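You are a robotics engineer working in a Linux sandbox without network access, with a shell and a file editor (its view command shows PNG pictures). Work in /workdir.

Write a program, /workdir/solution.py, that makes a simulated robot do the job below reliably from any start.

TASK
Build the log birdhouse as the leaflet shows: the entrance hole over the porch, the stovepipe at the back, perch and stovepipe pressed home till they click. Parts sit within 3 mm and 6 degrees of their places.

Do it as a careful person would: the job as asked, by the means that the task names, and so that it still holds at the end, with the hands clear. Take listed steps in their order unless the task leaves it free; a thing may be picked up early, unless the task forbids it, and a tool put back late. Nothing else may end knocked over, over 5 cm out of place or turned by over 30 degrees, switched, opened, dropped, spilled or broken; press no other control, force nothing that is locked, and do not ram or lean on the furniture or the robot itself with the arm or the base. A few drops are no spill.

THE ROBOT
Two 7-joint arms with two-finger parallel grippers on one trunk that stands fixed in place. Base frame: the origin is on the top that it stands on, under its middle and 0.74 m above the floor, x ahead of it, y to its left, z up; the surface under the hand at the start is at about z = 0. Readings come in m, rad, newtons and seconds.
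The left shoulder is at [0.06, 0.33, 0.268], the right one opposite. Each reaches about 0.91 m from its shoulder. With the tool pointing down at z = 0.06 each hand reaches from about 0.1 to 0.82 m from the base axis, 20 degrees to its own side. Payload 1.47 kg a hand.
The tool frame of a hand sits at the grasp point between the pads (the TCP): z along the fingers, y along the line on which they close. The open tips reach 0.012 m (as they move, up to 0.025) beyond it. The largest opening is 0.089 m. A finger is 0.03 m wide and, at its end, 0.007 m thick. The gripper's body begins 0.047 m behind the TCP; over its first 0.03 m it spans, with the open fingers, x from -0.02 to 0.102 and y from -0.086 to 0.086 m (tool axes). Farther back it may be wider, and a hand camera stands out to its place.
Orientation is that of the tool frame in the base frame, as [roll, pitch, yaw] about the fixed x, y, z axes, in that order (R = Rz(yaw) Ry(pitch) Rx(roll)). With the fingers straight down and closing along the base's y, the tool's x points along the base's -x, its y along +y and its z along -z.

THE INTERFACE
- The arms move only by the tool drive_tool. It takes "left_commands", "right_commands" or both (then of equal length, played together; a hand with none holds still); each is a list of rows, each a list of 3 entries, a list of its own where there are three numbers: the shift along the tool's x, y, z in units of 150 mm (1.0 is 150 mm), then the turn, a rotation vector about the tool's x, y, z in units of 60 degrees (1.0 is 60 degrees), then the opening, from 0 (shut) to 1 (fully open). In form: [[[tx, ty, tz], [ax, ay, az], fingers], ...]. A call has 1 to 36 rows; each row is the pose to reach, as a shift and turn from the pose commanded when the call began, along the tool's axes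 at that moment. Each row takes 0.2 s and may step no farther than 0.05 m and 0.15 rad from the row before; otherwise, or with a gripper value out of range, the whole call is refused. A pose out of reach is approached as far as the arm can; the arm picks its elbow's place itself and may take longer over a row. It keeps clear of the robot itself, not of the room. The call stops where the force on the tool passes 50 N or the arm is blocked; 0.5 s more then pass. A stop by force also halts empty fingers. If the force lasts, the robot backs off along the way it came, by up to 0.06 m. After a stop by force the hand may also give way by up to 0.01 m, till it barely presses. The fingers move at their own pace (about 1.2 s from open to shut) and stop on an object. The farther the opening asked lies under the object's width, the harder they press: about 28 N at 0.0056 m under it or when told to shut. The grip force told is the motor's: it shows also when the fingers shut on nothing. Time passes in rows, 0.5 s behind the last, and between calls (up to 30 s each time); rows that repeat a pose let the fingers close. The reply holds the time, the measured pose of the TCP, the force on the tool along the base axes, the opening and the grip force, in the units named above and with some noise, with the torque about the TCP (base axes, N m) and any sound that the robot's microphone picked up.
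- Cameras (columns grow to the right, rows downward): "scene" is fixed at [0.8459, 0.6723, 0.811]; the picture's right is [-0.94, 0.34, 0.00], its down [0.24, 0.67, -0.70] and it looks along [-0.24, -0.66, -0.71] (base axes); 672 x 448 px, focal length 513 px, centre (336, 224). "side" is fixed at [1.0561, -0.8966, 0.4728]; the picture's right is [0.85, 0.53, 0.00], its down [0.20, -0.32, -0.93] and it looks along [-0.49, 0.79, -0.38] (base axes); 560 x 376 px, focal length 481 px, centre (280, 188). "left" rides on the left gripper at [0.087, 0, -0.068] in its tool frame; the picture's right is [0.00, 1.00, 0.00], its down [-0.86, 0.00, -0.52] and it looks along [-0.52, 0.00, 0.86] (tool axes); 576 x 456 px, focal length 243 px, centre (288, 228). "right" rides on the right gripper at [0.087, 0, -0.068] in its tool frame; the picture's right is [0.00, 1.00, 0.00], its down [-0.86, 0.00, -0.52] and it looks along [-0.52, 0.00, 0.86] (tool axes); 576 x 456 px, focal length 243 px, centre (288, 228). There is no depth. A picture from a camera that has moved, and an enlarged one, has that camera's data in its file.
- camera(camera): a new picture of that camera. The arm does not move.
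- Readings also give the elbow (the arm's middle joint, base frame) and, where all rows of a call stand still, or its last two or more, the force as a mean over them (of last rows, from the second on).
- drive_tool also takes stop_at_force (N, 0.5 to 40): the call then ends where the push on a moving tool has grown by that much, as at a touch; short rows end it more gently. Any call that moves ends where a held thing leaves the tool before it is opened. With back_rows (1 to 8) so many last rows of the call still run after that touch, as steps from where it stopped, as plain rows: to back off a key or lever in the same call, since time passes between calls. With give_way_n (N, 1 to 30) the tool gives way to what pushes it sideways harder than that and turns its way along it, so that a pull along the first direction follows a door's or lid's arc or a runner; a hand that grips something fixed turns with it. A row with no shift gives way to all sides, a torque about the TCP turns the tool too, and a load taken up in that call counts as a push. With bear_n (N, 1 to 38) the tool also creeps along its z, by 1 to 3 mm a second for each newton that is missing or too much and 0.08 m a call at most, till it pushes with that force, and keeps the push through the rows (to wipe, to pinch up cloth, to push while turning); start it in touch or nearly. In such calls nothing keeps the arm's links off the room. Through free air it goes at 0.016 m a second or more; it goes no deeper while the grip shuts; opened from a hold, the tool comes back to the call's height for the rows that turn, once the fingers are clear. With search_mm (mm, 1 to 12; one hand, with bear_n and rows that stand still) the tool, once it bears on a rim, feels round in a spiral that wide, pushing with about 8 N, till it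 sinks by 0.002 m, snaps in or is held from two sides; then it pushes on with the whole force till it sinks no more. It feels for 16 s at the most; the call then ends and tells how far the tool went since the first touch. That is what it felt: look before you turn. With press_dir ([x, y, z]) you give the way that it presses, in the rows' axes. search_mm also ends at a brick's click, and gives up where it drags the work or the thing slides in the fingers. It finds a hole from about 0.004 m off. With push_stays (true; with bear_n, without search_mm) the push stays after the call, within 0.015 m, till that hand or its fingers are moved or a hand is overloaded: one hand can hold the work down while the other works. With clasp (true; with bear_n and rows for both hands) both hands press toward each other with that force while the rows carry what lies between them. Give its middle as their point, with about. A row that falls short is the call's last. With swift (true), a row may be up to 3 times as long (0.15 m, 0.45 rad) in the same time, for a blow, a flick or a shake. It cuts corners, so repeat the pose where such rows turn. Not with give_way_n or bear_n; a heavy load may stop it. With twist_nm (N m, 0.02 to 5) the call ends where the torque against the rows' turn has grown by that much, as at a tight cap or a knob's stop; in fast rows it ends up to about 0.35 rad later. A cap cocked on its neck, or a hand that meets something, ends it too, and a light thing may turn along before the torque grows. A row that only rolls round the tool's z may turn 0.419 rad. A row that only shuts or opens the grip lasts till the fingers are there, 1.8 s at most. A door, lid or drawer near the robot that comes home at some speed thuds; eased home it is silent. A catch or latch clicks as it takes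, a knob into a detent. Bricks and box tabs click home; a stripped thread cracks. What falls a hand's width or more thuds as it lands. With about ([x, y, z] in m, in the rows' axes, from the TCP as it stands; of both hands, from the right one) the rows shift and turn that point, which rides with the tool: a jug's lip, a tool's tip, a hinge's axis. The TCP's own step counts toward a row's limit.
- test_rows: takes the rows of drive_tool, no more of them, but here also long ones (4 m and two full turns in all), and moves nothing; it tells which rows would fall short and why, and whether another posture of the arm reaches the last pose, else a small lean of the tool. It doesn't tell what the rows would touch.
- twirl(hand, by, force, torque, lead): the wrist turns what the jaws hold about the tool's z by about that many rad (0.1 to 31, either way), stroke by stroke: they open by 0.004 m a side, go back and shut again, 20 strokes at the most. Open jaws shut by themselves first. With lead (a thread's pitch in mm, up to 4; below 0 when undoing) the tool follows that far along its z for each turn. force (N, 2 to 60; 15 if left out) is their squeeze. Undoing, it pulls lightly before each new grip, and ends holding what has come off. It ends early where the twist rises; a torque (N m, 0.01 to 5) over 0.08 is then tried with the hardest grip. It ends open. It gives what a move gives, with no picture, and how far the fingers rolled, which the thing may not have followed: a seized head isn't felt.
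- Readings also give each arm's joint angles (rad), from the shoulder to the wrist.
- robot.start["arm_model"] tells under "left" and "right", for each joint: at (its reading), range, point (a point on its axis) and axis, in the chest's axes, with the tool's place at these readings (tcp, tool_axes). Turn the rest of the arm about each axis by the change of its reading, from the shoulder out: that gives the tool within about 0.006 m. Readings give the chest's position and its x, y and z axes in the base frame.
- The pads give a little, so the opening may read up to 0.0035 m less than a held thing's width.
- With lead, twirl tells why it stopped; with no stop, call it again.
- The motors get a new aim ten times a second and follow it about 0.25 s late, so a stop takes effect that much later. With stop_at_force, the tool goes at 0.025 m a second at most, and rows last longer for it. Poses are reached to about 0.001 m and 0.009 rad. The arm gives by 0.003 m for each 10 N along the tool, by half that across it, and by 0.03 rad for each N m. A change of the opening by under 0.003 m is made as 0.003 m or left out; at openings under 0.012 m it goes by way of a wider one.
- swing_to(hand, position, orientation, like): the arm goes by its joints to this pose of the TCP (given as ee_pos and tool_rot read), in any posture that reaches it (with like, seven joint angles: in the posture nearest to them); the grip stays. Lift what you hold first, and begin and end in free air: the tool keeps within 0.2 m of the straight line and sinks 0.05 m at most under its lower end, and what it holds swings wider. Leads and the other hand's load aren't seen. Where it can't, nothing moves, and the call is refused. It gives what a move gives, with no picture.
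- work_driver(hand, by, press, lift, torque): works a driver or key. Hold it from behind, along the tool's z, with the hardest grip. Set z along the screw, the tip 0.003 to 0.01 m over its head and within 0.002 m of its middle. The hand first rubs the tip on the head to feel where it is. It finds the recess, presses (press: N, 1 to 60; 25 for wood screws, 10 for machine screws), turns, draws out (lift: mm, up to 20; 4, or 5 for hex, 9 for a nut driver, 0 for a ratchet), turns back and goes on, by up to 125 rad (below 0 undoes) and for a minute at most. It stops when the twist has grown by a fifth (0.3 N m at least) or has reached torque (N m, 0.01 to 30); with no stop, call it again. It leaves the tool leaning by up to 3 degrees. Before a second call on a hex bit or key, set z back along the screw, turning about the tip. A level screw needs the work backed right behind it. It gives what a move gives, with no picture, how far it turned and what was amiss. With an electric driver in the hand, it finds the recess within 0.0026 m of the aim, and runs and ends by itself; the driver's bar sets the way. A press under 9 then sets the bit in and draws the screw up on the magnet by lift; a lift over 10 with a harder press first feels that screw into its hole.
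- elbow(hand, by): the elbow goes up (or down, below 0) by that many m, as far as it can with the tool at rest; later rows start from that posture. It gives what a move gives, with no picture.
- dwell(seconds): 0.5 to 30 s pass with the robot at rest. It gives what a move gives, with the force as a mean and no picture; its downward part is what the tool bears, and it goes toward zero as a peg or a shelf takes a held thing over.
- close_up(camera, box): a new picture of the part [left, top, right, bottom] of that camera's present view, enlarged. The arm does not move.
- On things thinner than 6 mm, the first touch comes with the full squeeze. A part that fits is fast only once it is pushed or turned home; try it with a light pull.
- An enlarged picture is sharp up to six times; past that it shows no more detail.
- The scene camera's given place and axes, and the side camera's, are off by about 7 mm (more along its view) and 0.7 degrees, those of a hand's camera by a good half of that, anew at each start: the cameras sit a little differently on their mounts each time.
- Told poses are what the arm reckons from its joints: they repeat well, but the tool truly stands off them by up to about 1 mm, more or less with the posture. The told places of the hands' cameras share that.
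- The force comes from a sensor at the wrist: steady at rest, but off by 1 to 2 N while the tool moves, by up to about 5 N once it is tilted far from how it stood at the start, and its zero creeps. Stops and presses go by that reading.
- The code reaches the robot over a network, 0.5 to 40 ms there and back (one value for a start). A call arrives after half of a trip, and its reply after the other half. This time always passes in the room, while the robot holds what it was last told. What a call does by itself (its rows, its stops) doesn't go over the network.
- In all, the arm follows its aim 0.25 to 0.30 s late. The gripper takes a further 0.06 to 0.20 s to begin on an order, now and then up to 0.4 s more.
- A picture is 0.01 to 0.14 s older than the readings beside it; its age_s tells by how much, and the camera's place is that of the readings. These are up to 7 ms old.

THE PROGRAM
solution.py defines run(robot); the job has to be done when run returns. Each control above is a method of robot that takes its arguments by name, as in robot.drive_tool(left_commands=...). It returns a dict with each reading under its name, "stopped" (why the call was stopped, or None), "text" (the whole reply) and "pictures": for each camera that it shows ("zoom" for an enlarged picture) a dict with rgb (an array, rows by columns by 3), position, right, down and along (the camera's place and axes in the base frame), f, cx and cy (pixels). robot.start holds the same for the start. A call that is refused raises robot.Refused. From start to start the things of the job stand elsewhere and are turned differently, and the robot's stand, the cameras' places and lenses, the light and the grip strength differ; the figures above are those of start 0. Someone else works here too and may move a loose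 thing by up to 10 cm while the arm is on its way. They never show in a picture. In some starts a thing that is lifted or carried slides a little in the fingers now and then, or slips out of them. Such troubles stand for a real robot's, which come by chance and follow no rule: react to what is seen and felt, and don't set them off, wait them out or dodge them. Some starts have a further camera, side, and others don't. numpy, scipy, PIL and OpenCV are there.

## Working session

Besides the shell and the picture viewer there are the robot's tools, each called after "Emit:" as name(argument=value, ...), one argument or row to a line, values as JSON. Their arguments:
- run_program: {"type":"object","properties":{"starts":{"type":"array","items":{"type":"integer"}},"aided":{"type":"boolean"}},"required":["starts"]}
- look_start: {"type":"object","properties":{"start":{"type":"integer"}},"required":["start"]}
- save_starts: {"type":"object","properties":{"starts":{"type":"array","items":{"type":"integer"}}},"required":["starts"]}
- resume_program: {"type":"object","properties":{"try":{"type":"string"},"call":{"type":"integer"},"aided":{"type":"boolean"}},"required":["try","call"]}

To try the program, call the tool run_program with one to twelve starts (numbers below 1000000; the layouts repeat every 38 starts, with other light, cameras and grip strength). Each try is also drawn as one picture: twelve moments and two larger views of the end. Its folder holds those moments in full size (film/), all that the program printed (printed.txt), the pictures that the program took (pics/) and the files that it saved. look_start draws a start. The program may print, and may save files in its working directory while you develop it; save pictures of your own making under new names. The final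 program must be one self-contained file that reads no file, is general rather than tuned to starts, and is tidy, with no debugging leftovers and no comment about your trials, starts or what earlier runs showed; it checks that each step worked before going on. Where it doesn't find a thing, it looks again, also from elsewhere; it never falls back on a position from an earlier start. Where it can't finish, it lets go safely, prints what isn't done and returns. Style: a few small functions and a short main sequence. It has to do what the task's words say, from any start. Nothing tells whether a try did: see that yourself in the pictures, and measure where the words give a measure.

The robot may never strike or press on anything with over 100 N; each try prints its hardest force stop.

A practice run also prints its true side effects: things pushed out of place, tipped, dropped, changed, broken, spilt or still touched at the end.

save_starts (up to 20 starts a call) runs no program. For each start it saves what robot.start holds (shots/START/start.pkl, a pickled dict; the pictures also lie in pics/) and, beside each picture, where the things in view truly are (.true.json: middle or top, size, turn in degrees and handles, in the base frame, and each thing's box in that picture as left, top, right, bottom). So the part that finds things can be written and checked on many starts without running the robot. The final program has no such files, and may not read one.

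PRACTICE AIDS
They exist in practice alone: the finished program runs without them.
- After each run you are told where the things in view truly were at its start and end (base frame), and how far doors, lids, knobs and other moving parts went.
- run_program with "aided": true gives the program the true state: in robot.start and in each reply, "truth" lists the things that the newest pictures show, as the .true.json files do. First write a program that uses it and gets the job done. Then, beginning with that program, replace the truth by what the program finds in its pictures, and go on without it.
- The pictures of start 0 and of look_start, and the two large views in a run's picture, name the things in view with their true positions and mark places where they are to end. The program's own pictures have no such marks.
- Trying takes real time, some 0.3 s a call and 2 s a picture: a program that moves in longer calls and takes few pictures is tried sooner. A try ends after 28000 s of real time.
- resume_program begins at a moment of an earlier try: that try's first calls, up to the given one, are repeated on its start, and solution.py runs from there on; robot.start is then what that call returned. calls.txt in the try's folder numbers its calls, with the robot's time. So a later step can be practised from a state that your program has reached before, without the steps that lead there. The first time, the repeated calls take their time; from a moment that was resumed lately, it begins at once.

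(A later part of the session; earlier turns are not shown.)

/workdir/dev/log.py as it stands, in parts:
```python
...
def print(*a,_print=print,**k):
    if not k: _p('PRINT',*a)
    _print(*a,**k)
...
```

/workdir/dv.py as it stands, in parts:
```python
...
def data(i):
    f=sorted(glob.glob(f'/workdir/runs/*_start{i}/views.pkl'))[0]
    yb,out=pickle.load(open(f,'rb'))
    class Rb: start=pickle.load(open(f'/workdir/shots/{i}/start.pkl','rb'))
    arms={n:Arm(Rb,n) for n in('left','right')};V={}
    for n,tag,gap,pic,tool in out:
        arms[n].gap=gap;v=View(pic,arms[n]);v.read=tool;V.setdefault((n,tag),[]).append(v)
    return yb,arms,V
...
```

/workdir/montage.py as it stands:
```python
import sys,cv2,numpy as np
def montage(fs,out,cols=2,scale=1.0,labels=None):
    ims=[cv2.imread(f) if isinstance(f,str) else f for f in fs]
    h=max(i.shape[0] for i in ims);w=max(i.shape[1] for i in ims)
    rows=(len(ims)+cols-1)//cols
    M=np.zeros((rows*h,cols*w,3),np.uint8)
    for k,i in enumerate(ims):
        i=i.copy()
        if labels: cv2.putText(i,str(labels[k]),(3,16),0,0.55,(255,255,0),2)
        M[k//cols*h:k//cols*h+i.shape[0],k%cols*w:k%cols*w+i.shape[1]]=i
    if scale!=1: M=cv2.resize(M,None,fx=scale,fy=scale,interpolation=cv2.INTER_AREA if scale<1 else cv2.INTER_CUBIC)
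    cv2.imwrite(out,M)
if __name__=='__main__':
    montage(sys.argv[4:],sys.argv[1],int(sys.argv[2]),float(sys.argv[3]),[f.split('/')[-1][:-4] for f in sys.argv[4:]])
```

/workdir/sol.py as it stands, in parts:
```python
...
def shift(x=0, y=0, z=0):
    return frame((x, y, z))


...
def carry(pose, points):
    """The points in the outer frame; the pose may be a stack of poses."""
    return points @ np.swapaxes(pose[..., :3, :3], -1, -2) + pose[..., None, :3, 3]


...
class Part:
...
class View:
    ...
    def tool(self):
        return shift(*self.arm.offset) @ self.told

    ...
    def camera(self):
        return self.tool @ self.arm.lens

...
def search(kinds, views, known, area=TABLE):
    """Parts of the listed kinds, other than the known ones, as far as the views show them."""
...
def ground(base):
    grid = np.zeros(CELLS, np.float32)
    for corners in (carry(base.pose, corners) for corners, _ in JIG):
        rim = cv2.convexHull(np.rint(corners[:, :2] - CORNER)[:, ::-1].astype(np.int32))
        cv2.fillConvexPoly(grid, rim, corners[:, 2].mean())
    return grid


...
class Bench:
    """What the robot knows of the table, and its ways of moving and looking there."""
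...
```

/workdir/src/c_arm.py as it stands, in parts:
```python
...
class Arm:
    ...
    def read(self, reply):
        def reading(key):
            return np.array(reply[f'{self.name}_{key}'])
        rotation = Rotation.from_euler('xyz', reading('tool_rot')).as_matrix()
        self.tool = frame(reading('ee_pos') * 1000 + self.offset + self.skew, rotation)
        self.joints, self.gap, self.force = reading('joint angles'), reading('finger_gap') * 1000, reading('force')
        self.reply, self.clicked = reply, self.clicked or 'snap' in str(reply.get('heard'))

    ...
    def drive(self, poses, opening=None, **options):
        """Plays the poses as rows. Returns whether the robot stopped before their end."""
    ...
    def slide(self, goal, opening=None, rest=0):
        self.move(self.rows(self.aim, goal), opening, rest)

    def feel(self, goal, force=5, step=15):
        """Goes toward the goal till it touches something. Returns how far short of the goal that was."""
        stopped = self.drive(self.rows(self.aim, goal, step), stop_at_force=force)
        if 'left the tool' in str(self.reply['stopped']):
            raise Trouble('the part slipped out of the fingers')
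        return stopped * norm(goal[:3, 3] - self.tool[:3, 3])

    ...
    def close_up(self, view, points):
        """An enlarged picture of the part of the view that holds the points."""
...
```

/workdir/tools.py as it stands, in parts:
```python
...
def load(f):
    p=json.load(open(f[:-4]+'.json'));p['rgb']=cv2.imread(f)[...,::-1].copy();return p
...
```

View /tmp/m.png

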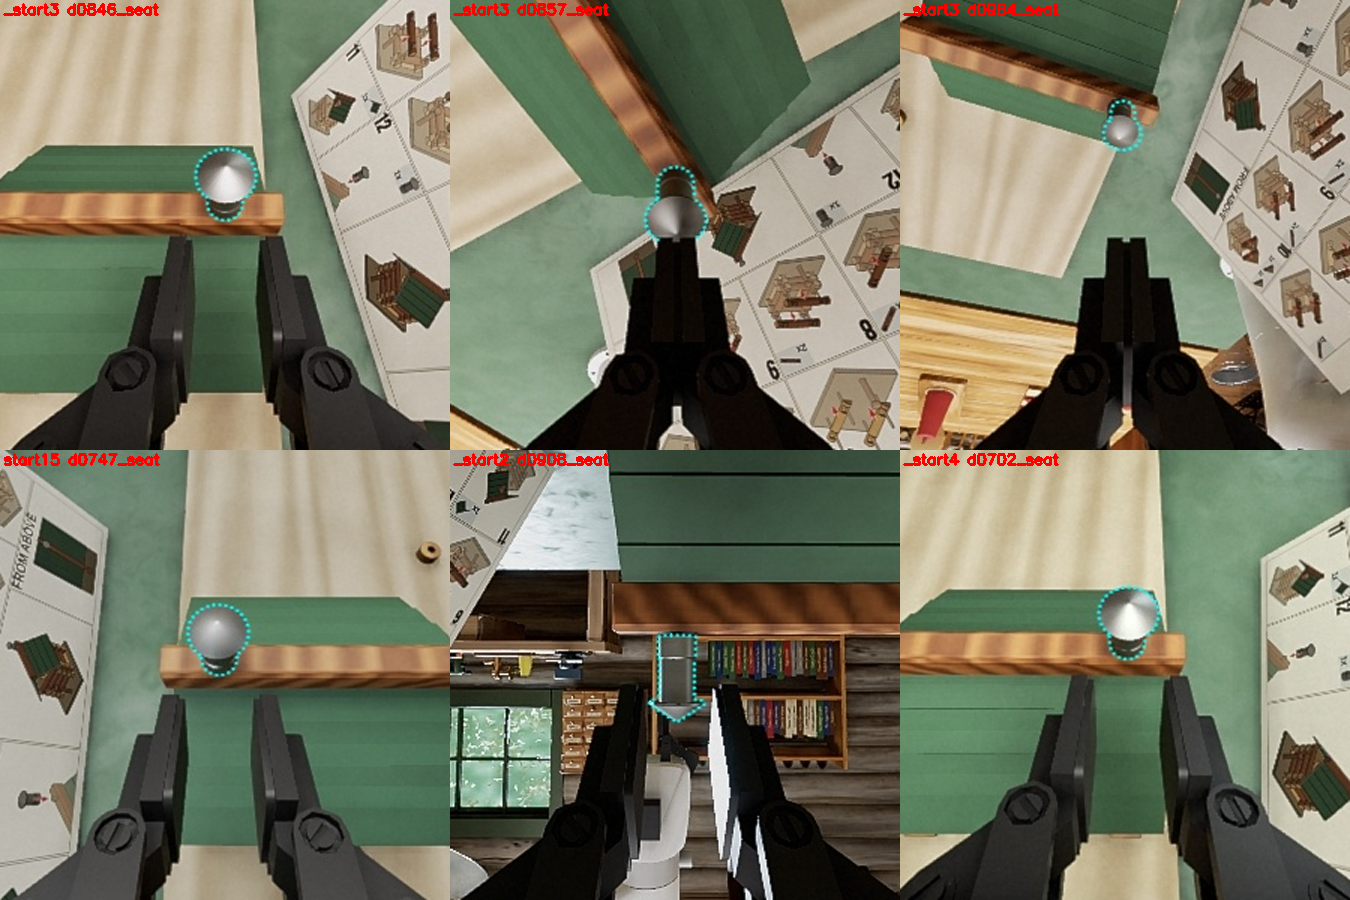

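```bash
cd /workdir && for d in runs/02[0-2]_start* runs/019_start*; do echo == $d; awk '/STEP perch/{f=1} /STEP sill/{f=0} f' $d/log.txt | grep "press\|snap\|feel (4, 1)" | tail -5 | cut -c1-120; done; sed -n '1,3p' runs/022_start3/calls.txt
```

```text
== runs/020_start15
== runs/021_start4
== runs/022_start15
  75  126s  feel (4, 1) short 0.0 [-0.  -0.3 -0.3] F [ 0.2 -0.3  0.2]
  96  156s  feel (4, 1) short 5.6 [ 0.3 -0.2  5.6] F [ 0.4 -0.3  1.3]
  97  158s  press (12,) None [566.    1.3 116.5] [-1.6 -1.3 12.6]
  98  161s    !! heard snap
  98  161s  press (20,) None [566.9   1.8 115.5] [-4.9 -3.4 21.3]
== runs/022_start2
  76  127s  feel (4, 1) short 0.0 [0.9 0.5 0.4] F [-0.5 -0.2  0.3]
  97  160s  feel (4, 1) short 4.8 [ 0.4 -0.   4.7] F [-0.8 -0.4  0.7]
  98  162s  press (12,) None [567.9 -52.  115.5] [-1.8  0.7 11.8]
  99  165s    !! heard snap
  99  165s  press (20,) None [567.  -51.5 114.7] [-7.   5.2 20.2]
== runs/022_start3
  77  126s  feel (4, 1) short 0.0 [ 0.2 -0.5 -0. ] F [0.2 0.1 0.1]
  98  158s  feel (4, 1) short 4.6 [ 0.5 -0.3  4.5] F [-0.1  0.2  0.8]
  99  160s  press (12,) None [567.8  49.6 115.3] [-1.2  0.9 12.2]
 100  163s    !! heard snap
 100  163s  press (20,) None [567.4  49.6 114.3] [-6.4  4.1 21.2]
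== runs/022_start4
 127  189s  feel (4, 1) short 0.0 [-0.7  0.1 -0.2] F [ 0.2 -0.4 -0.4]
 147  211s  feel (4, 1) short 0.0 [-0.3 -0.7  0.3] F [ 0.4 -0.2 -0.3]
 167  242s  feel (4, 1) short 6.0 [ 0.1 -0.2  6. ] F [0.1 0.3 0.5]
 168  244s    !! heard snap
 168  244s  press (12,) None [565.7 -51.6 115.4] [-2.6  3.  11.7]
== runs/019_start15
  69  138s  feel (4, 1) short 0.0 [-0.5 -0.3  0.2] F [ 0.  -0.8  0.1]
== runs/019_start2
  68  137s  feel (4, 1) short 0.0 [-0.2 -0.3  0.4] F [-0.2 -0.3 -0.5]
  96  182s  feel (4, 1) short 5.0 [ 0.3 -0.3  5. ] F [-0.5  0.3  0.4]
  97  185s  press (12,) False [568.  -51.9 115.7] [-1.6  0.3 12.1]
  98  187s    !! heard snap
  98  187s  press (20,) True [567.6 -52.1 115. ] [-5.3  2.8 19.7]
== runs/019_start4
  68  137s  feel (4, 1) short 0.0 [-0.5  0.4 -0.8] F [-0.1 -0.3 -0.3]
  89  172s  feel (4, 1) short 6.1 [ 0.6 -0.2  6.1] F [ 0.1 -0.1  0.5]
  90  174s    !! heard snap
  90  174s  press (12,) True [566.4 -51.6 116. ] [-2.5  2.9 11.3]
== runs/019_start9
  70  138s  feel (4, 1) short 0.0 [ 0.2 -0.6 -0. ] F [-0.2  0.2  0.4]
  92  174s  feel (4, 1) short 4.2 [ 0.4 -0.   4.1] F [ 0.1 -0.2  0.7]
  93  176s  press (12,) False [567.5 -50.9 115. ] [-1.   0.9 11.4]
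  94  178s    !! heard snap
  94  178s  press (20,) True [567.9 -50.9 114.3] [-6.   4.8 20.4]
1 3.5 s swing_to
2 6.8 s swing_to
3 7.8 s drive_toolawk: fatal: cannot open file `runs/020_start15/log.txt' for reading: No such file or directory
awk: fatal: cannot open file `runs/021_start4/log.txt' for reading: No such file or directory
```

```bash
cd /workdir && ls dev; python3 - <<'E'
import json
for s in (3,):
    t=json.load(open(f'shots/{s}/pics/000_scene.true.json'))
    print(type(t), str(t)[:600])
E
awk '/STEP entrance/{f=1} /STEP roof/{f=0} f' runs/022_start3/log.txt | grep -v "refine\|bed" | cut -c1-150 | tail -60
```

```text
collect.py
lean.py
log.py
logsonly.py
swingtest.py
x1.py
<class 'dict'> {'time_s': 0.0, 'things': [{'name': 'split sill log', 'centre': [0.686, 0.05, 0.014], 'size': [0.14, 0.022, 0.01], 'yaw': 90.0, 'tilt': 0, 'foot_top_z': [0.009, 0.02], 'box': [265, 229, 300, 278]}, {'name': 'split sill log', 'centre': [0.634, 0.05, 0.014], 'size': [0.14, 0.022, 0.01], 'yaw': 90.0, 'tilt': 0, 'foot_top_z': [0.009, 0.02], 'box': [290, 222, 326, 271]}, {'name': 'notched log', 'centre': [0.67, -0.15, 0.02], 'size': [0.14, 0.022, 0.021], 'yaw': 90.0, 'tilt': 0, 'foot_top_z': [0.009, 0.03], 'box': [245, 174, 273, 216]}, {'name': 'notched log', 'centre': [0.725, -0.337, 0.011], 'size
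 511  751s  feel (6,) short 0.0 [-0.5  0.3 -0. ] F [ 0.1  0.2 -0.1]
 512  753s  feel (4, 1) short 0.0 [ 0.1 -0.1 -0.3] F [0.1 0.3 0. ]
 515  756s  inhand None gap 9.9 sup 0.97 slip [-0.1  0.1 -0.2  0.   0.2 -0. ] vs goal [-134.9  -48.   -65.2    0.    -0.3   90. ]
 515  756s  fetched None gap 9.9 q3 -0.12
 519  761s  inhand None gap 9.9 sup 0.87 slip [ 1.   0.  -0.4  0.  -0.2 -0. ] vs goal [ 1.3 -0.  26.6  0.1 -0.2  0.1]
 521  762s  inhand None gap 9.9 sup 0.89 slip [ 0.1  0.  -0.1  0.  -0.1 -0. ] vs goal [ 0.   0.2 19.5  0.2 -0.3  0.1]
 524  768s  feel (3.5, 1.5) short 5.8 [ 0.1 -0.4  5.8] F [ 0.3 -0.1  0.4]
 526  770s  inhand None gap 9.9 sup 0.92 slip [-0.   0.  -0.3  0.1  0.2 -0. ] vs goal [-1.   0.3 18.9 -0.1  0.5  0.1]
 529  774s  feel (3.5, 1.5) short 11.5 [-0.1 -0.5 11.5] F [ 0.1  0.6 -0.4]
 531  775s  inhand None gap 9.9 sup 0.91 slip [-0.   0.  -0.1  0.  -0.1 -0. ] vs goal [-0.  -0.8 21.2  0.2 -0.2  0. ]
 534  779s  feel (3.5, 1.5) short 11.8 [ 0.2 -0.4 11.8] F [0.2 0.1 0.5]
 536  780s  inhand None gap 9.9 sup 0.87 slip [-0.  -0.  -0.2 -0.   0.  -0. ] vs goal [-0.6  0.6 19.7 -0.3 -0.   0. ]
 539  785s  feel (3.5, 1.5) short 5.6 [-0.9  0.2  5.5] F [-0.3  0.2  0.3]
 541  786s  inhand None gap 9.9 sup 0.90 slip [-0.  -0.  -0.2 -0.   0.1  0. ] vs goal [-0.   0.1 19.7 -0.  -0.3  0. ]
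 544  791s  feel (3.5, 1.5) short 4.8 [0.6 0.3 4.8] F [0.7 0.4 0.2]
 546  792s  inhand None gap 9.9 sup 0.87 slip [-0.   0.  -0.2  0.   0.   0. ] vs goal [ 1.3 -0.3 20.4 -0.1 -0.1 -0. ]
 549  797s  feel (3.5, 1.5) short 11.1 [ 0.4  0.3 11.1] F [0.2 0.3 0. ]
 551  798s  inhand None gap 9.9 sup 0.92 slip [ 0.  -0.  -0.2  0.  -0.   0. ] vs goal [ 0.4 -0.5 19.9 -0.1 -0.2 -0.5]
 554  802s  feel (3.5, 1.5) short 11.1 [ 0.4  0.  11.1] F [0.  0.6 0.2]
 554  802s PRINT entrance gable: the gable did not go over the pins
 558  811s  feel (8,) short 0.0 [0.  0.8 0. ] F [ 0.   0.2 -0.6]
 559  813s  feel (4, 1) short 4.9 [-0.2  0.1  4.9] F [0.  0.4 0.3]
 559  813s LOSE gable [509.5 200.3  22.2]
 572  834s    room 1.08 [0.227, 0.588, -0.728, 1.4, 0.651, 1.459, -2.14]
 573  836s    room 1.08 [0.225, 0.59, -0.726, 1.395, 0.653, 1.461, -2.138]
 594  862s FOUND; missing [] [('ga', 466, -17, 31, 0)]
 602  878s  rim 0.14 [480.6 312. ]
 608  887s LOSE gable [465.4 -17.5  30.8]
 608  887s PRINT entrance gable: the gable is not where it was
 619  902s    room 1.08 [0.229, 0.588, -0.73, 1.401, 0.651, 1.454, -2.142]
 620  904s    room 1.08 [0.229, 0.586, -0.73, 1.401, 0.651, 1.454, -2.14]
 641  928s FOUND; missing [] [('ga', 509, 200, 20, 0)]
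 649  945s  rim 0.14 [480.3 311.9]
 655  953s  rim 0.30 [508.6 200.3]
 655  953s FETCH gable left cost 0.2 at [508.6 200.3  19.5] to [513.1  51.1  96.8] tilt 0/0 G [ 0.   0.  60.8] open 20 real 1449
 661  960s  feel (6,) short 0.0 [ 0.2  0.2 -0.4] F [-0.2  0.3 -0.3]
 662  961s  feel (4, 1) short 0.0 [ 0.2 -0.1 -0.7] F [-0.1  0.  -0.2]
 665  964s  inhand None gap 9.9 sup 0.97 slip [ 0.2 -0.  -0.2 -0.1 -0.1 -0. ] vs goal [-149.5   -4.   -65.    -0.1    0.1   89.8]
 665  964s  fetched None gap 9.9 q3 -0.15
 669  969s  inhand None gap 9.9 sup 0.90 slip [ 0.1 -0.   0.1 -0.  -0.3  0. ] vs goal [-0.2 -0.3 26.7  0.1 -0.4  0.1]
 671  970s  inhand None gap 9.9 sup 0.92 slip [-0.3 -0.1 -3.2 -0.1 -0.5  0. ] vs goal [-0.8 -0.2 17.  -0.2 -0.2  0.1]
 673  972s  inhand None gap 9.9 sup 0.92 slip [ 0.  -0.1  0.1 -0.1 -0.1  0.1] vs goal [ 0.8  0.4 21.  -0.3 -0.3 -0.3]
 676  977s  feel (3.5, 1.5) short 0.0 [-0.1  0.2 -0. ] F [ 0.   0.2 -0.7]
 677  978s  feel (8,) short 0.0 [-0.5  0.2 -0.6] F [-0.3  0.5 -0.9]
 678  980s  feel (4, 1) short 5.5 [-0.2 -0.   5.5] F [-0.6  0.4  0.2]
 679  983s  press (np.float64(5.2), 1.2) None [512.8  49.7 163.2] [-1.4 -0.4  4.7]
 680  986s  press (np.float64(8.0), 1.8) None [513.3  49.5 160. ] [-0.9  0.8  5.1]
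 683  989s  seat [-0.4 -0.2 -0.   0.   0.2  0.1] sup 0.90
 683  989s STEP plain gable
 683  989s FETCH gable left cost 0.3 at [480.3 311.9  19.6] to [417.1  51.1  96.8] tilt 0/0 G [ 0.   0.  60.8] open 20 real 1566
 690  997s  feel (6,) short 0.0 [-0.5  0.4 -0.3] F [-0.2  0.3 -0.6]
 691  998s  feel (4, 1) short 0.0 [ 0.  -0.   0.1] F [-0.2  0.3 -0.2]
 694 1001s  inhand None gap 9.9 sup 0.97 slip [ 0.3 -0.1 -0.2 -0.  -0.  -0. ] vs goal [-260.8   64.2  -64.7    0.     0.   100.6]
 694 1001s  fetched None gap 9.9 q3 -0.41
 698 1006s  inhand None gap 9.9 sup 0.91 slip [ 0.  -0.  -0.1 -0.  -0.1 -0. ] vs goal [-0.3  0.  90.6  0.1 -0.1  0.1]
 700 1008s  inhand None gap 9.9 sup 0.92 slip [-0.   0.  -0.1  0.  -0.1  0. ] vs goal [ 0.1 -0.7 20.3 -0.1 -0.  -0. ]
 703 1013s  feel (3.5, 1.5) short 0.0 [1.1 0.  0.1] F [-0.2  0.2 -0.9]
 704 1014s  feel (8,) short 0.0 [0.7 0.5 0.8] F [-0.2  0.2 -1. ]
 705 1016s  feel (4, 1) short 3.6 [0.7 0.1 3.5] F [ 0.   0.1 -0.1]
 708 1018s  seat [-0.8 -0.5  0.1  0.2 -0.  -0.1] sup 0.87
```

```bash
cd /workdir && cat dv.py; echo ------; cat dev/x1.py | head -60; echo -----; cat t_p.py; cat build.py; cat ed.py
```

```text
import pickle,glob,time,json,sys
from montage import montage
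exec(open('/workdir/sol.py').read())
np.set_printoptions(precision=2,suppress=True,linewidth=170)
def data(i):
    f=sorted(glob.glob(f'/workdir/runs/*_start{i}/views.pkl'))[0]
    yb,out=pickle.load(open(f,'rb'))
    class Rb: start=pickle.load(open(f'/workdir/shots/{i}/start.pkl','rb'))
    arms={n:Arm(Rb,n) for n in('left','right')};V={}
    for n,tag,gap,pic,tool in out:
        arms[n].gap=gap;v=View(pic,arms[n]);v.read=tool;V.setdefault((n,tag),[]).append(v)
    return yb,arms,V
def truth(i):
    d=json.load(open(f'/workdir/shots/{i}/pics/000_scene.true.json'));return d['things'] if isinstance(d,dict) else d
def bgr(v): return v.rgb[...,::-1].astype(np.uint8).copy()
def draw(v,items,crop=None,im=None):
    im=bgr(v) if im is None else im
    P=[a[2] for sh,T in items for a in outline(v,sh,T)]
    if not P: return im if not crop else cv2.resize(im,(crop,crop))
    P=np.concatenate(P)
    if crop:
        c=(P.max(0)+P.min(0))/2;k=min(6,crop/((P.max(0)-P.min(0)).max()+30))
        im=cv2.warpAffine(im,np.array([[k,0,crop/2-k*c[0]],[0,k,crop/2-k*c[1]]]),(crop,crop),flags=cv2.INTER_CUBIC);P=(P-c)*k+crop/2
    for p in P: cv2.circle(im,tuple(np.round(p*16).astype(int).tolist()),10,(255,255,0),-1,cv2.LINE_AA,4)
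    return im
STARTS=(0,2,3,4,7,8,9,11,15,16,18)
def calibrated(i):
    yb,arms,V=data(i);base=None
    for n,a in arms.items():
        a.board_colour=board_colour(V[n,'survey'])
        B=align(SHAPES['base'],shift(465,yb,20),V[n,'calib'][:1],(6,6,.1,.1,.1,3),(8,6,4,3,2))
        def scene(p): return [(v,v.tool@a.lens@twist(p[:6]),SHAPES['base'],B@twist(p[6:])) for v in V[n,'calibz']]
        p=settle(scene,[4,4,5,.6,.6,.6,5,5,.1,.1,.1,2],(24,16,10,6,4,3,2,2))
        a.lens=a.lens@twist(p[:6]);B=B@twist(p[6:])
        if base is None: base=B
        a.offset=base[:3,3]-B[:3,3]
    for vs in V.values():
        for v in vs: v.cover([])
    return base,arms,V
def tpose(t):
    return np.array(t['centre'])*1000,t['yaw'],t['tilt']
def load_state(f,i):
    s=pickle.load(open(f,'rb'))
    class Rb: start=pickle.load(open(f'/workdir/shots/{i%38}/start.pkl','rb'));Refused=KeyError
    b=Bench(Rb);b.fixed=[Part(k,p) for k,p in s['fixed']];b.base=b.fixed[0];b.floor=ground(b.base)
    for k,p,pl in s['parts']:
        q=Part(k,p);q.placed=pl;b.parts.append(q)
    for a in b.arms:
        a.leaflet_top=carry(b.fixed[1].pose,b.fixed[1].shape[0][0][2:4]);a.lens,a.offset,a.board_colour=s['arms'][a.name][:3]
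    return b

def run_views(run,b):
    """call number -> View, for the pictures up to the last state file"""
    s=pickle.load(open(sorted(glob.glob(run+'/state*.pkl'))[-1],'rb'));out={};A={a.name:a for a in b.arms}
    for f in glob.glob(run+'/pics/*_left.json')+glob.glob(run+'/pics/*_right.json'):
        d=json.load(open(f));n=f.split('_')[-1][:-5];d['rgb']=np.zeros((456,576,3),np.uint8)
        t=View(d,A[n]).told
        for c,nm,told,gap in s['views']:
            if nm==n and c not in out and np.abs(told-t).max()<1e-3:
                d['rgb']=cv2.imread(f[:-5]+'.png')[...,::-1];A[n].gap=gap;out[c]=View(d,A[n]);break
    return out
------
np.set_printoptions(precision=2,suppress=True,linewidth=170)
import pickle
def run(robot):
    class Rb: start=pickle.load(open('/workdir/shots/15/start.pkl','rb')) if False else None
    r=robot.start
    print([k for k in r])
    print(r['left_joint angles'],r['left_elbow'],r['left_ee_pos'],r['left_tool_rot'])
    for by in (0.05,-0.03,-0.03):
        r=robot.elbow(hand='left',by=by)
        print(by,r['left_joint angles'],r['left_elbow'],[k for k in r if 'leant' in k],r['stopped'])
    for k in range(4):
        r=robot.drive_tool(left_commands=[[[0,0,-0.1*(-1)**k*j/4],[0,0,0],0] for j in range(1,5)])
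        print(r['left_joint angles'],r['left_elbow'],[k for k in r if 'leant' in k],r['stopped'])
-----
from dv import *
S='runs/019_start2/state0061.pkl'
for i in map(int,sys.argv[1:]):
    b=load_state(sorted(glob.glob("runs/*_start%d/state*.pkl"%i),key=lambda f:(-int(f[5:8]),f))[0],i)
    out=[];t0=time.time()
    for p in b.parts:
        if p.kind=='log': p.pose=unrolled(p.pose)@turn('x',roll(p.pose))
    for name,seat in STEPS:
        kind=name.split()[-1];seat=b.bed(name).pose@seat
        for k in range(5):
            ps=[p for p in b.loose() if p.kind==kind]
            m=next_move(b,ps,seat) if ps else None
            if not m:
                out.append('!!'+kind)
                if ps: ps[0].pose,ps[0].placed=seat,True
                break
            tl=[np.degrees(np.arccos(-(T@m.grasp)[2,2].clip(-1,1))) for T in(m.part.pose,m.goal)]
            out.append(('' if m.final else '>')+m.part.kind[:2]+m.arm.name[0].upper()+'%.0f'%m.cost+('(%.0f/%.0f)'%tuple(tl) if m.cost>6 or kind in('perch','stovepipe') else ''))
            m.part.pose=seat if m.final else m.goal;m.part.placed=m.final
            if m.final: break
    print(i,'%.0fs'%(time.time()-t0),' '.join(out),flush=True)
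import sys,glob
src=''.join(open(f).read() for f in sorted(glob.glob('/workdir/src/*.py')))
open('/workdir/sol.py','w').write(src)
for t in sys.argv[1:]: src+='\n'+open(f'/workdir/dev/{t}.py').read()
open('/workdir/solution.py','w').write(src)
def edit(p,*pairs):
    p='/workdir/'+p;s=open(p).read()
    for a,b in pairs:
        if isinstance(a,tuple): a=s[s.index(a[0]):s.index(a[1],s.index(a[0]))]
        assert s.count(a)==1,(p,a,s.count(a))
        s=s.replace(a,b)
    open(p,'w').write(s)
```

```bash
cd /workdir && cat > dev/resume.py <<'E'
import pickle
np.set_printoptions(precision=1,suppress=True,linewidth=170)
def resumed(robot,f,i):
    s=pickle.load(open('/workdir/'+f,'rb'));now=robot.start
    class Rb:
        start=pickle.load(open(f'/workdir/shots/{i%38}/start.pkl','rb'));Refused=robot.Refused
    b=Bench(Rb);b.fixed=[Part(k,p) for k,p in s['fixed']];b.base=b.fixed[0];b.floor=ground(b.base)
    for k,p,pl in s['parts']:
        q=Part(k,p);q.placed=pl;b.parts.append(q)
    for a in b.arms:
        a.robot=robot
        a.leaflet_top=carry(b.fixed[1].pose,b.fixed[1].shape[0][0][2:4]);a.lens,a.offset,a.board_colour=s['arms'][a.name][:3]
        a.read(now);a.aim=a.tool;a.opening=a.gap
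    b.working=next((a for a in b.arms if a.name==s['working']),None)
    return b
def shot(robot,point,name,half=110,cam='scene'):
    p=robot.camera(camera=cam)['pictures'][cam] if cam not in shot.c else shot.c[cam];shot.c[cam]=p
    d=np.array(point)/1000-p['position'];z=d@p['along'];u,v=p['cx']+p['f']*(d@p['right'])/z,p['cy']+p['f']*(d@p['down'])/z;h=half/1000/z*p['f']
    q=robot.close_up(camera=cam,box=[int(u-h*1.5),int(v-h),int(u+h*1.5),int(v+h)])['pictures']['zoom']
    cv2.imwrite(name+'.jpg',np.ascontiguousarray(q['rgb'][...,::-1]))
shot.c={}
E
cat > dev/x2.py <<'E'
def run(robot):
    b=resumed(robot,'runs/022_start3/state0763.pkl',3);a=b.arms[0];a.opening=0
    top=a.tool.copy();P=(440,50,190)
    def st(t): print(t,a.tool[:3,3],a.force,np.array(a.reply['left_ft_torque'])*100,a.reply.get('heard'),a.reply['stopped'],'%.0f'%a.reply['clock'])
    shot(robot,P,'s0');st('start')
    a.feel(shift(z=-16)@top,4,1);st('touch')
    for f in (8,12,16,20,25,30,36):
        a.drive([a.aim]*5,bear_n=f,give_way_n=1,press_dir=(-a.aim[2,:3]).tolist());a.aim=a.tool;st('give %d'%f)
        if a.clicked: break
    shot(robot,P,'s1')
    a.slide(top,rest=2);a.feel(shift(z=-16)@top,4,1);st('touch')
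    a.slide(top,rest=2)
E
python3 build.py resume x2
```

```text
(no output)
```

Emit:
resume_program(
  try="022_start3",
  call=850,
)

```text
start 3: the program ran to its end; ended at 1253 s after 12 calls; force stops 0; side effects: none; picture: runs/023_start3/film.png
truly, at the start (base frame, m): split sill log middle [0.686, 0.05, 0.014], turned 90.0 degrees; split sill log middle [0.634, 0.05, 0.014], turned 90.0 degrees; notched log middle [0.67, -0.15, 0.02], turned 90.0 degrees; notched log middle [0.725, -0.337, 0.011], turned 92.0 degrees; notched log middle [0.616, -0.15, 0.02], turned 90.0 degrees; notched log middle [0.616, -0.32, 0.02], turned 90.0 degrees; notched log middle [0.562, -0.15, 0.02], turned 90.0 degrees; notched log middle [0.523, -0.424, 0.011], turned 0.0 degrees; notched log middle [0.508, -0.15, 0.02], turned 90.0 degrees; notched log middle [0.508, -0.32, 0.02], turned 90.0 degrees; notched log middle [0.454, -0.15, 0.02], turned 90.0 degrees; notched log middle [0.454, -0.32, 0.02], turned 90.0 degrees; notched log middle [0.4, -0.15, 0.02], turned 90.0 degrees; notched log middle [0.4, -0.32, 0.02], turned 90.0 degrees; entrance gable middle [0.465, 0.185, 0.049], turned -180.0 degrees; plain gable middle [0.481, 0.311, 0.049], turned 11.0 degrees
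truly, at the end (base frame, m): split sill log middle [0.464, 0.002, 0.026], turned 0.0 degrees; split sill log middle [0.464, 0.098, 0.026], turned 0.0 degrees; notched log middle [0.417, 0.05, 0.054], turned 90.0 degrees; notched log middle [0.465, 0.002, 0.086], turned 180.0 degrees; notched log middle [0.513, 0.051, 0.054], turned -90.0 degrees; notched log middle [0.512, 0.05, 0.075], turned -89.0 degrees; notched log middle [0.465, 0.002, 0.043], turned 0.0 degrees; notched log middle [0.464, 0.099, 0.086], turned 0.0 degrees; notched log middle [0.513, 0.05, 0.032], turned -90.0 degrees; notched log middle [0.464, 0.002, 0.065], turned 180.0 degrees; notched log middle [0.465, 0.098, 0.043], turned -180.0 degrees; notched log middle [0.465, 0.098, 0.065], turned 180.0 degrees; notched log middle [0.417, 0.051, 0.032], turned 90.0 degrees; notched log middle [0.416, 0.05, 0.075], turned 90.0 degrees; entrance gable middle [0.513, 0.049, 0.126], turned 90.0 degrees; plain gable middle [0.417, 0.05, 0.126], turned -90.0 degrees
start [410.6  49.7 259.2] [-0.6  0.6 -0.6] [-12. -10.  -1.] None None 1237
touch [411.2  49.5 248.2] [-0.4  0.5  0.3] [-12.  -5.   0.] None stopped in row 16 (left hand): the force on the tool changed by as much as was asked; the commanded pose now lies on the row's line, as far along as the tool got 1241
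give 8 [411.6  49.4 247.8] [-2.2  1.1  7.3] [-9. -6. -1.] None None 1242
give 12 [411.4  49.7 247.5] [-2.3  1.7 13.2] [-11.  -4.  -1.] None None 1244
give 16 [411.1  49.9 247.4] [-1.5  1.3 15.8] [-11.  -5.  -1.] None None 1245
give 20 [411.   49.8 247.3] [-1.3  1.3 20.1] [-8. -7.  0.] None None 1247
give 25 [410.9  50.  246.1] [-1.8  2.  24.1] [-3. -7.  0.] snap None 1249
touch [408.7  51.  246.9] [-0.2  0.   0.6] [-14.  -9.   0.] None stopped in row 5 (left hand): the force on the tool changed by as much as was asked; the commanded pose now lies on the row's line, as far along as the tool got 1251
```

```bash
cd /workdir && for d in runs/019_start* runs/022_start*; do echo "== $d steps $(grep -c STEP $d/log.txt) fetch $(grep -c 'FETCH\|DETOUR' $d/log.txt) thread: $(grep 'feel (3.5' $d/log.txt | awk '{printf "%s ", $7}')"; grep "inhand\|left the tool" $d/log.txt | grep -v PRINT | python3 -c "
import sys,re
for l in sys.stdin:
    m=re.search(r'slip \[(.*?)\]',l)
    if not m: print('   ',l[:60].strip());continue
    v=[float(x) for x in m.group(1).split()]
    if max(map(abs,v[:3]))>2.2 or max(map(abs,v[4:]))>2.5: print('   ',l[:11],v)
"; done
```

```text
== runs/019_start15 steps 1 fetch 2 thread: 
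      72  141s  [0.4, 0.1, -3.2, 0.0, -0.9, -0.0]
== runs/019_start2 steps 15 fetch 16 thread: 0.0 0.0 0.0 0.0 0.0 0.0 0.0 0.0 0.0 0.0 0.0 0.0 0.0 
== runs/019_start4 steps 10 fetch 18 thread: 0.0 0.0 0.0 0.0 0.0 0.0 0.0 0.0 
== runs/019_start9 steps 15 fetch 16 thread: 0.0 4.7 3.2 3.1 4.2 4.2 0.0 0.0 0.0 0.0 0.0 0.0 0.0 0.0 0.0 0.0 0.0 0.0 0.0 
      73  141s  [-2.7, 0.3, -1.7, 0.0, 0.1, -0.0]
     132  238s  [7.4, -0.2, -0.8, 4.2, -1.9, -0.0]
     141  256s  [2.5, -0.2, -0.6, -0.1, -1.5, 0.1]
     151  270s  [-2.9, -0.0, 2.6, 0.0, -1.7, 0.0]
     163  284s  [-2.5, 0.3, 1.7, -0.1, -1.1, 0.1]
== runs/022_start15 steps 19 fetch 23 thread: 0.0 0.0 0.0 0.0 0.0 0.0 0.0 0.0 0.0 0.0 0.0 0.0 0.0 0.0 0.0 0.0 0.0 
     227  358s  [1.2, -0.7, -3.8, 1.2, 1.8, 0.1]
== runs/022_start2 steps 19 fetch 25 thread: 0.0 0.0 0.0 0.0 0.0 0.0 0.0 0.0 0.0 0.0 0.0 0.0 0.0 10.7 11.3 11.1 11.9 11.7 11.9 12.6 0.0 5.1 4.5 2.0 4.3 10.2 9.9 9.7 0.0 0.0 
      83  138s  [-0.5, 0.1, 1.3, 0.0, 5.0, 0.0]
     221  345s  [2.7, 0.1, -1.1, 0.8, -0.1, -0.1]
     348  517s  [0.5, -0.0, -2.7, -0.1, -0.0, -0.1]
     395  576s  [0.4, -0.1, -2.3, 0.1, -0.5, -0.5]
     468  669s  [-0.4, 1.5, 1.8, 8.2, -3.8, 1.3]
     674  932s  [-0.3, 0.4, -2.7, 0.2, -0.2, 0.1]
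     736 1009s  [-0.4, -0.1, -4.8, -0.1, 0.2, -0.0]
== runs/022_start3 steps 19 fetch 25 thread: 0.0 0.0 0.0 0.0 0.0 0.0 0.0 0.0 0.0 0.0 0.0 0.0 0.0 0.0 5.8 11.5 11.8 5.6 4.8 11.1 11.1 0.0 0.0 
     142  223s  [-0.6, 0.1, -4.3, -0.0, 5.8, 0.1]
     671  970s  [-0.3, -0.1, -3.2, -0.1, -0.5, 0.0]
    728 1045s    stop: ft hand): the held thing left the tool;
     755 1079s  [-0.2, -0.3, -5.3, -0.2, 0.1, 0.1]
== runs/022_start4 steps 19 fetch 25 thread: 0.0 0.0 0.0 0.0 0.0 0.0 0.0 0.0 0.0 0.0 0.0 0.0 0.0 0.0 0.0 0.0 
     105  161s  [-3.2, 0.0, -0.6, 0.0, 1.0, 0.1]
    132  194s    stop: ft hand): the held thing left the tool;
     376  546s  [0.3, 0.2, -2.3, 0.3, -0.1, 0.3]
    506  719s    stop: ght hand): the held thing left the tool;
     547  783s  [-1.6, 0.4, -3.1, -8.4, -0.1, -0.9]
    549  788s    stop: ght hand): the held thing left the tool;
     689  974s  [-3.3, 0.4, -2.5, 0.0, -0.3, -0.1]
```

```bash
cd /workdir && for n in 132 506 549; do grep -B5 -A3 "^ *$n .*stop:" runs/022_start4/log.txt | cut -c1-190; sed -n "$((n-3)),$((n))p" runs/022_start4/calls.txt; echo; done; sed -n 725,728p runs/022_start3/calls.txt; for n in 348 395 468 674 736; do grep -B4 "^ *$n .*inhand" runs/022_start2/log.txt | grep "inhand" | cut -c1-190; sed -n "$((n-4)),$((n))p" runs/022_start2/calls.txt | tr '\n' ';'; echo; done
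```

```text
 127  189s  feel (4, 1) short 0.0 [-0.7  0.1 -0.2] F [ 0.2 -0.4 -0.4]
 130  192s  inhand None gap 15.2 sup 1.00 slip [-1.6 -0.2 -1.5 -0.   0.3 -0.1] vs goal [   7.6  -38.6  187.8 -124.4   10.9 -119. ]
 130  192s  fetched None gap 15.2 q3 -0.31
 132  194s    !! heard thud
 132  194s    unlike [0.534, 0.237, -0.38, 2.004, 0.595, 0.939, 1.375] [0.49, 0.6, -0.25, 1.73, 1.42, 1.31, -2.27]
 132  194s    stop: ft hand): the held thing left the tool; the commanded pose is no
 132  194s PRINT perch: the left arm was stopped (stopped (left hand): the held thing left the tool; the commanded pose is now the measured one)
 132  194s LOSE perch [561.4 141.3 136.2]
 140  202s FOUND; missing [] [('pe', 558, 117, 17, 0)]
129 193.6 s drive_tool
130 194.1 s swing_to
131 195.3 s drive_tool
132 196.5 s drive_tool

 499  710s  refine log True sup 0.84 [-0.1  0.1  0.  -0.   0.  -0. ] z 19.7 roll 0
 500  712s  feel (6,) short 0.0 [-0.3 -0.1  0.4] F [ 0.2 -0.5 -0.3]
 501  713s  feel (4, 1) short 0.0 [-0.2  0.1 -0.3] F [-0.2 -0.6 -0.6]
 504  716s  inhand None gap 22.0 sup 0.96 slip [ 0.2  0.2 -0.9 -0.   0.2  0.3] vs goal [-152.5  416.6  -55.5   -0.     0.2  -88.6]
 504  716s  fetched None gap 22.0 q3 -0.60
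 506  719s    stop: ght hand): the held thing left the tool; the commanded pose is n
 506  719s PRINT log: the right arm was stopped (stopped (right hand): the held thing left the tool; the commanded pose is now the measured one)
 506  719s LOSE log [ 585.4 -205.8  121.8]
 514  727s FOUND; missing [] [('lo', 601, -258, 20, 0)]
503 717.8 s drive_tool
504 719.1 s swing_to
505 720.3 s drive_tool
506 721.4 s drive_tool

 545  781s    room 0.99 [0.307, 0.85, -0.497, 1.66, 0.251, 0.344, 1.456]
 546  783s    room 1.00 [0.316, 0.829, -0.508, 1.665, 0.244, 0.363, 1.456]
 547  783s  inhand None gap 22.3 sup 0.99 slip [-1.6  0.4 -3.1 -8.4 -0.1 -0.9] vs goal [-181.7   71.8   -0.5   -6.5    6.8  -92.3]
 547  783s  fetched None gap 22.3 q3 -0.51
 548  784s    room 1.06 [0.339, 0.764, -0.539, 1.669, 0.225, 0.424, 1.454]
 549  788s    stop: ght hand): the held thing left the tool; the commanded pose is n
 549  788s PRINT log: the right arm was stopped (stopped (right hand): the held thing left the tool; the commanded pose is now the measured one)
 549  788s LOSE log [ 559.3 -420.1   52.1]
 558  800s FOUND; missing [] [('lo', 557, -382, 20, 0)]
546 784.4 s drive_tool
547 788.3 s swing_to
548 789.6 s drive_tool
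549 790.8 s drive_tool

725 1042.1 s drive_tool
726 1042.2 s camera
727 1044.0 s drive_tool
728 1045.2 s swing_to
 343  512s  inhand None gap 21.9 sup 0.88 slip [-0.  -0.1 -0.7 -0.9  0.  -0.4] vs goal [-95.8 419.4 -33.5  -0.3   0.4 -91.2]
 348  517s  inhand None gap 21.9 sup 0.96 slip [ 0.5 -0.  -2.7 -0.1 -0.  -0.1] vs goal [ 0.4  0.1 58.4 -0.1 -0.1 -0.2]
344 513.7 s drive_tool;345 515.1 s swing_to;346 516.1 s swing_to;347 517.1 s drive_tool;348 517.1 s camera;
 395  576s  inhand None gap 21.9 sup 0.96 slip [ 0.4 -0.1 -2.3  0.1 -0.5 -0.5] vs goal [371.3 103.1 -44.7   0.7  -0.1 178.8]
391 572.3 s drive_tool;392 573.7 s drive_tool;393 574.8 s drive_tool;394 576.3 s drive_tool;395 576.4 s camera;
 468  669s  inhand None gap 22.8 sup 0.77 slip [-0.4  1.5  1.8  8.2 -3.8  1.3] vs goal [-242.2  320.6  -53.8   13.6  -15.4 -111.5]
464 664.9 s drive_tool;465 666.2 s drive_tool;466 667.5 s drive_tool;467 669.1 s drive_tool;468 669.1 s camera;
 674  932s  inhand None gap 10.0 sup 0.97 slip [-0.3  0.4 -2.7  0.2 -0.2  0.1] vs goal [-200.2    8.   -68.2    0.4   -0.3  150.2]
670 927.3 s drive_tool;671 928.6 s drive_tool;672 930.0 s drive_tool;673 931.5 s drive_tool;674 931.5 s camera;
 731 1003s  inhand None gap 16.0 sup 0.92 slip [-0.5  0.1 -0.1 -0.1  0.2  0.1] vs goal [ 12.  405.3 -81.8  -3.1   0.8 -17.5]
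 736 1009s  inhand None gap 16.0 sup 0.92 slip [-0.4 -0.1 -4.8 -0.1  0.2 -0. ] vs goal [-0.8 -0.3 76.   0.1  0.4  0.1]
732 1003.9 s drive_tool;733 1006.0 s swing_to;734 1007.4 s swing_to;735 1009.1 s drive_tool;736 1009.1 s camera;
```

```bash
cd /workdir; ls runs/*/state*.pkl | sed 's/\/state.*//' | uniq -c; ls runs/*/views.pkl; ls v | head -40; cat t_h.py
```

```text
      2 runs/014_start15
      2 runs/015_start15
      1 runs/015_start2
      1 runs/017_start15
      1 runs/017_start2
     19 runs/018_start15
      2 runs/018_start2
      1 runs/019_start15
     15 runs/019_start2
     10 runs/019_start4
     15 runs/019_start9
     19 runs/022_start15
     19 runs/022_start2
     19 runs/022_start3
     19 runs/022_start4
runs/011_start0/views.pkl
runs/012_start11/views.pkl
runs/012_start15/views.pkl
runs/012_start16/views.pkl
runs/012_start18/views.pkl
runs/012_start2/views.pkl
runs/012_start3/views.pkl
runs/012_start4/views.pkl
runs/012_start7/views.pkl
runs/012_start8/views.pkl
runs/012_start9/views.pkl
a.png
a0.png
a9.png
b.png
found0.pkl
found11.pkl
found15.pkl
found16.pkl
found18.pkl
found2.pkl
found3.pkl
found4.pkl
found7.pkl
found8.pkl
found9.pkl
o1.txt
o2.txt
from dv import *
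i=4;b=load_state(sorted(glob.glob("runs/019_start%d/state*.pkl"%i))[0],i)
p=max((p for p in b.parts if p.kind=='log'),key=lambda p:p.pose[0,3]);print(p.pose[:3,3],roll(p.pose));a=b.arms[1]
C,G=grasps('log');T=p.pose@turn('x',-roll(p.pose))@G
top=a.leaflet_top;a.leaflet_top=top+(0,0,-2000);j,s=a.postures(T);ok=np.isfinite(b.clutter(p).cost(a,T,22,27));a.leaflet_top=top
print(np.isfinite(s).sum(),ok.sum());T,j,C,G=T[ok],j[ok],C[ok],G[ok]
r=a.room(a.chain(j)[2]);k=r.argmax();print('rule',r[k],j[k],C[k],T[k,:3,2])
for q3 in (-1.5,-1.2,-.9,-.6,-.3,0,.3,.6,1,1.4):
    jj=j.copy();jj[:,0]+=(jj[:,2]-q3)*.7;jj[:,2]=q3;jj,f=a.solve(T,jj);r=a.room(a.chain(jj)[2])*f;k=r.argmax();print(q3,'%.2f'%r[k],jj[k],'%.1f'%C[k],T[k,:3,2])
```

View /workdir/start0/pics/000_scene.png

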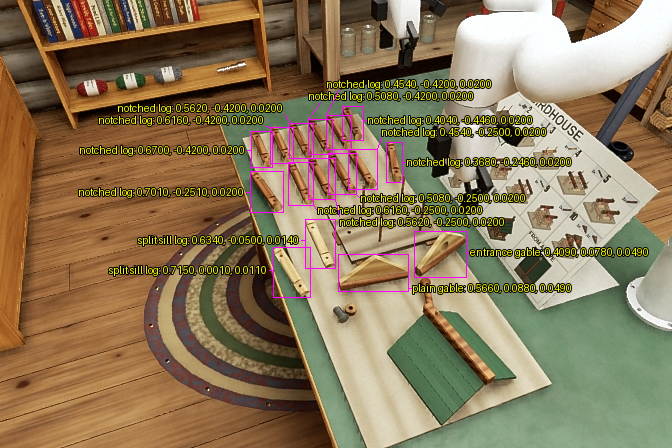

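```bash
cd /workdir && cat t_f.py; echo ----; cat dev/collect.py; python3 - <<'E'
from dv import *
yb,arms,V=data(0);print({k:len(v) for k,v in V.items()})
E
```

```text
exec(open('/workdir/dv.py').read())
ims=[]
for i in [int(a) for a in sys.argv[1:]] or STARTS:
    base,arms,V=calibrated(i)
    vv=[v for k,vs in V.items() if k[1]!='calibz' for v in vs]
    known=[Part('base',base)];t=time.time()
    known+=search(['leaflet'],vv,known,((220,380),(-150,150)))
    for kinds in (['roof']+['gable']*2+['log']*12,['sill']*2+['perch','stovepipe']):
        REJ.clear();F=search(kinds,vv,known);known+=F
        left=list(kinds);[left.remove(p.kind) for p in F]
        if left: F2=search(left,vv,known);known+=F2;F+=F2;print('second',left,len(F2))
        for kind in dict.fromkeys(kinds):
            print(i,kind,*[p.dbg for p in F if p.kind==kind][-3:],'| rej',*[(p.dbg,p.pose[:2,3].round()) for p in REJ if p.kind==kind][:1])
    print('  t',round(time.time()-t),'rolls',[round(float(np.degrees(np.arctan2(p.pose[2,1],p.pose[2,2])))) for p in known if p.kind in('log','sill')])
    pickle.dump([(p.kind,p.pose) for p in known],open(f'v/found{i}.pkl','wb'))
    for v in vv: v.cover([])
    ims+=[draw(v,[(p.shape,p.pose) for p in known[2:]])[:340,:420] for v in (V['left','survey'][1],V['left','survey'][2])]
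montage(ims,'v/a%s.png'%sys.argv[1],4)
----
import pickle
def run(robot):
    ys=[round(t['centre'][1]*1000) for t in robot.start['truth'] if 'notched' in t['name']]
    yb=max((-50,0,50),key=lambda y:sum(v in(y-200,y-370) for v in ys))
    out=[]
    class Rec:
        start=robot.start;Refused=robot.Refused
        def __getattr__(s,k):
            def f(**kw):
                r=getattr(robot,k)(**kw)
                if k in('camera','close_up'): s.last=list(r['pictures'].values())[0]
                for key in r:
                    if 'leant' in key: print(key)
                return r
            return f
    rec=Rec();arms=[Arm(rec,n) for n in('left','right')]
    def goto(a,T):
        R=a.turns(T);R[:,:3,3]=np.linspace(a.aim[:3,3],T[:3,3],len(R));a.move(list(R[1:-1])+[T],rest=2)
    def snap(a,tag,pts=None):
        v=a.picture();out.append((a.name,tag,a.gap,rec.last,a.tool))
        if pts is not None: a.close_up(v,pts);out.append((a.name,tag+'z',a.gap,rec.last,a.tool))
    park=lambda a:shift(380,a.side*330,260)@turn('z',a.side*90)@DOWN
    for a in arms[::-1]: a.swing(park(a))
    base=shift(465,yb,20)
    for a in arms:
        s=a.side
        for x,y in((440,400),(640,400),(640,190),(440,190)):
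            goto(a,viewpoint((x,s*y,0),310,s*90,85));snap(a,'survey')
        for az in(90,0,-90,180):
            goto(a,viewpoint((485,yb,55),215,s*az,68));snap(a,'calib',carry(base,box((-55,108),(-55,55),(0,85))))
        goto(a,park(a))
    pickle.dump((yb,out),open('views.pkl','wb'))
{('left', 'survey'): 4, ('left', 'calib'): 4, ('left', 'calibz'): 4, ('right', 'survey'): 4, ('right', 'calib'): 4, ('right', 'calibz'): 4}
```

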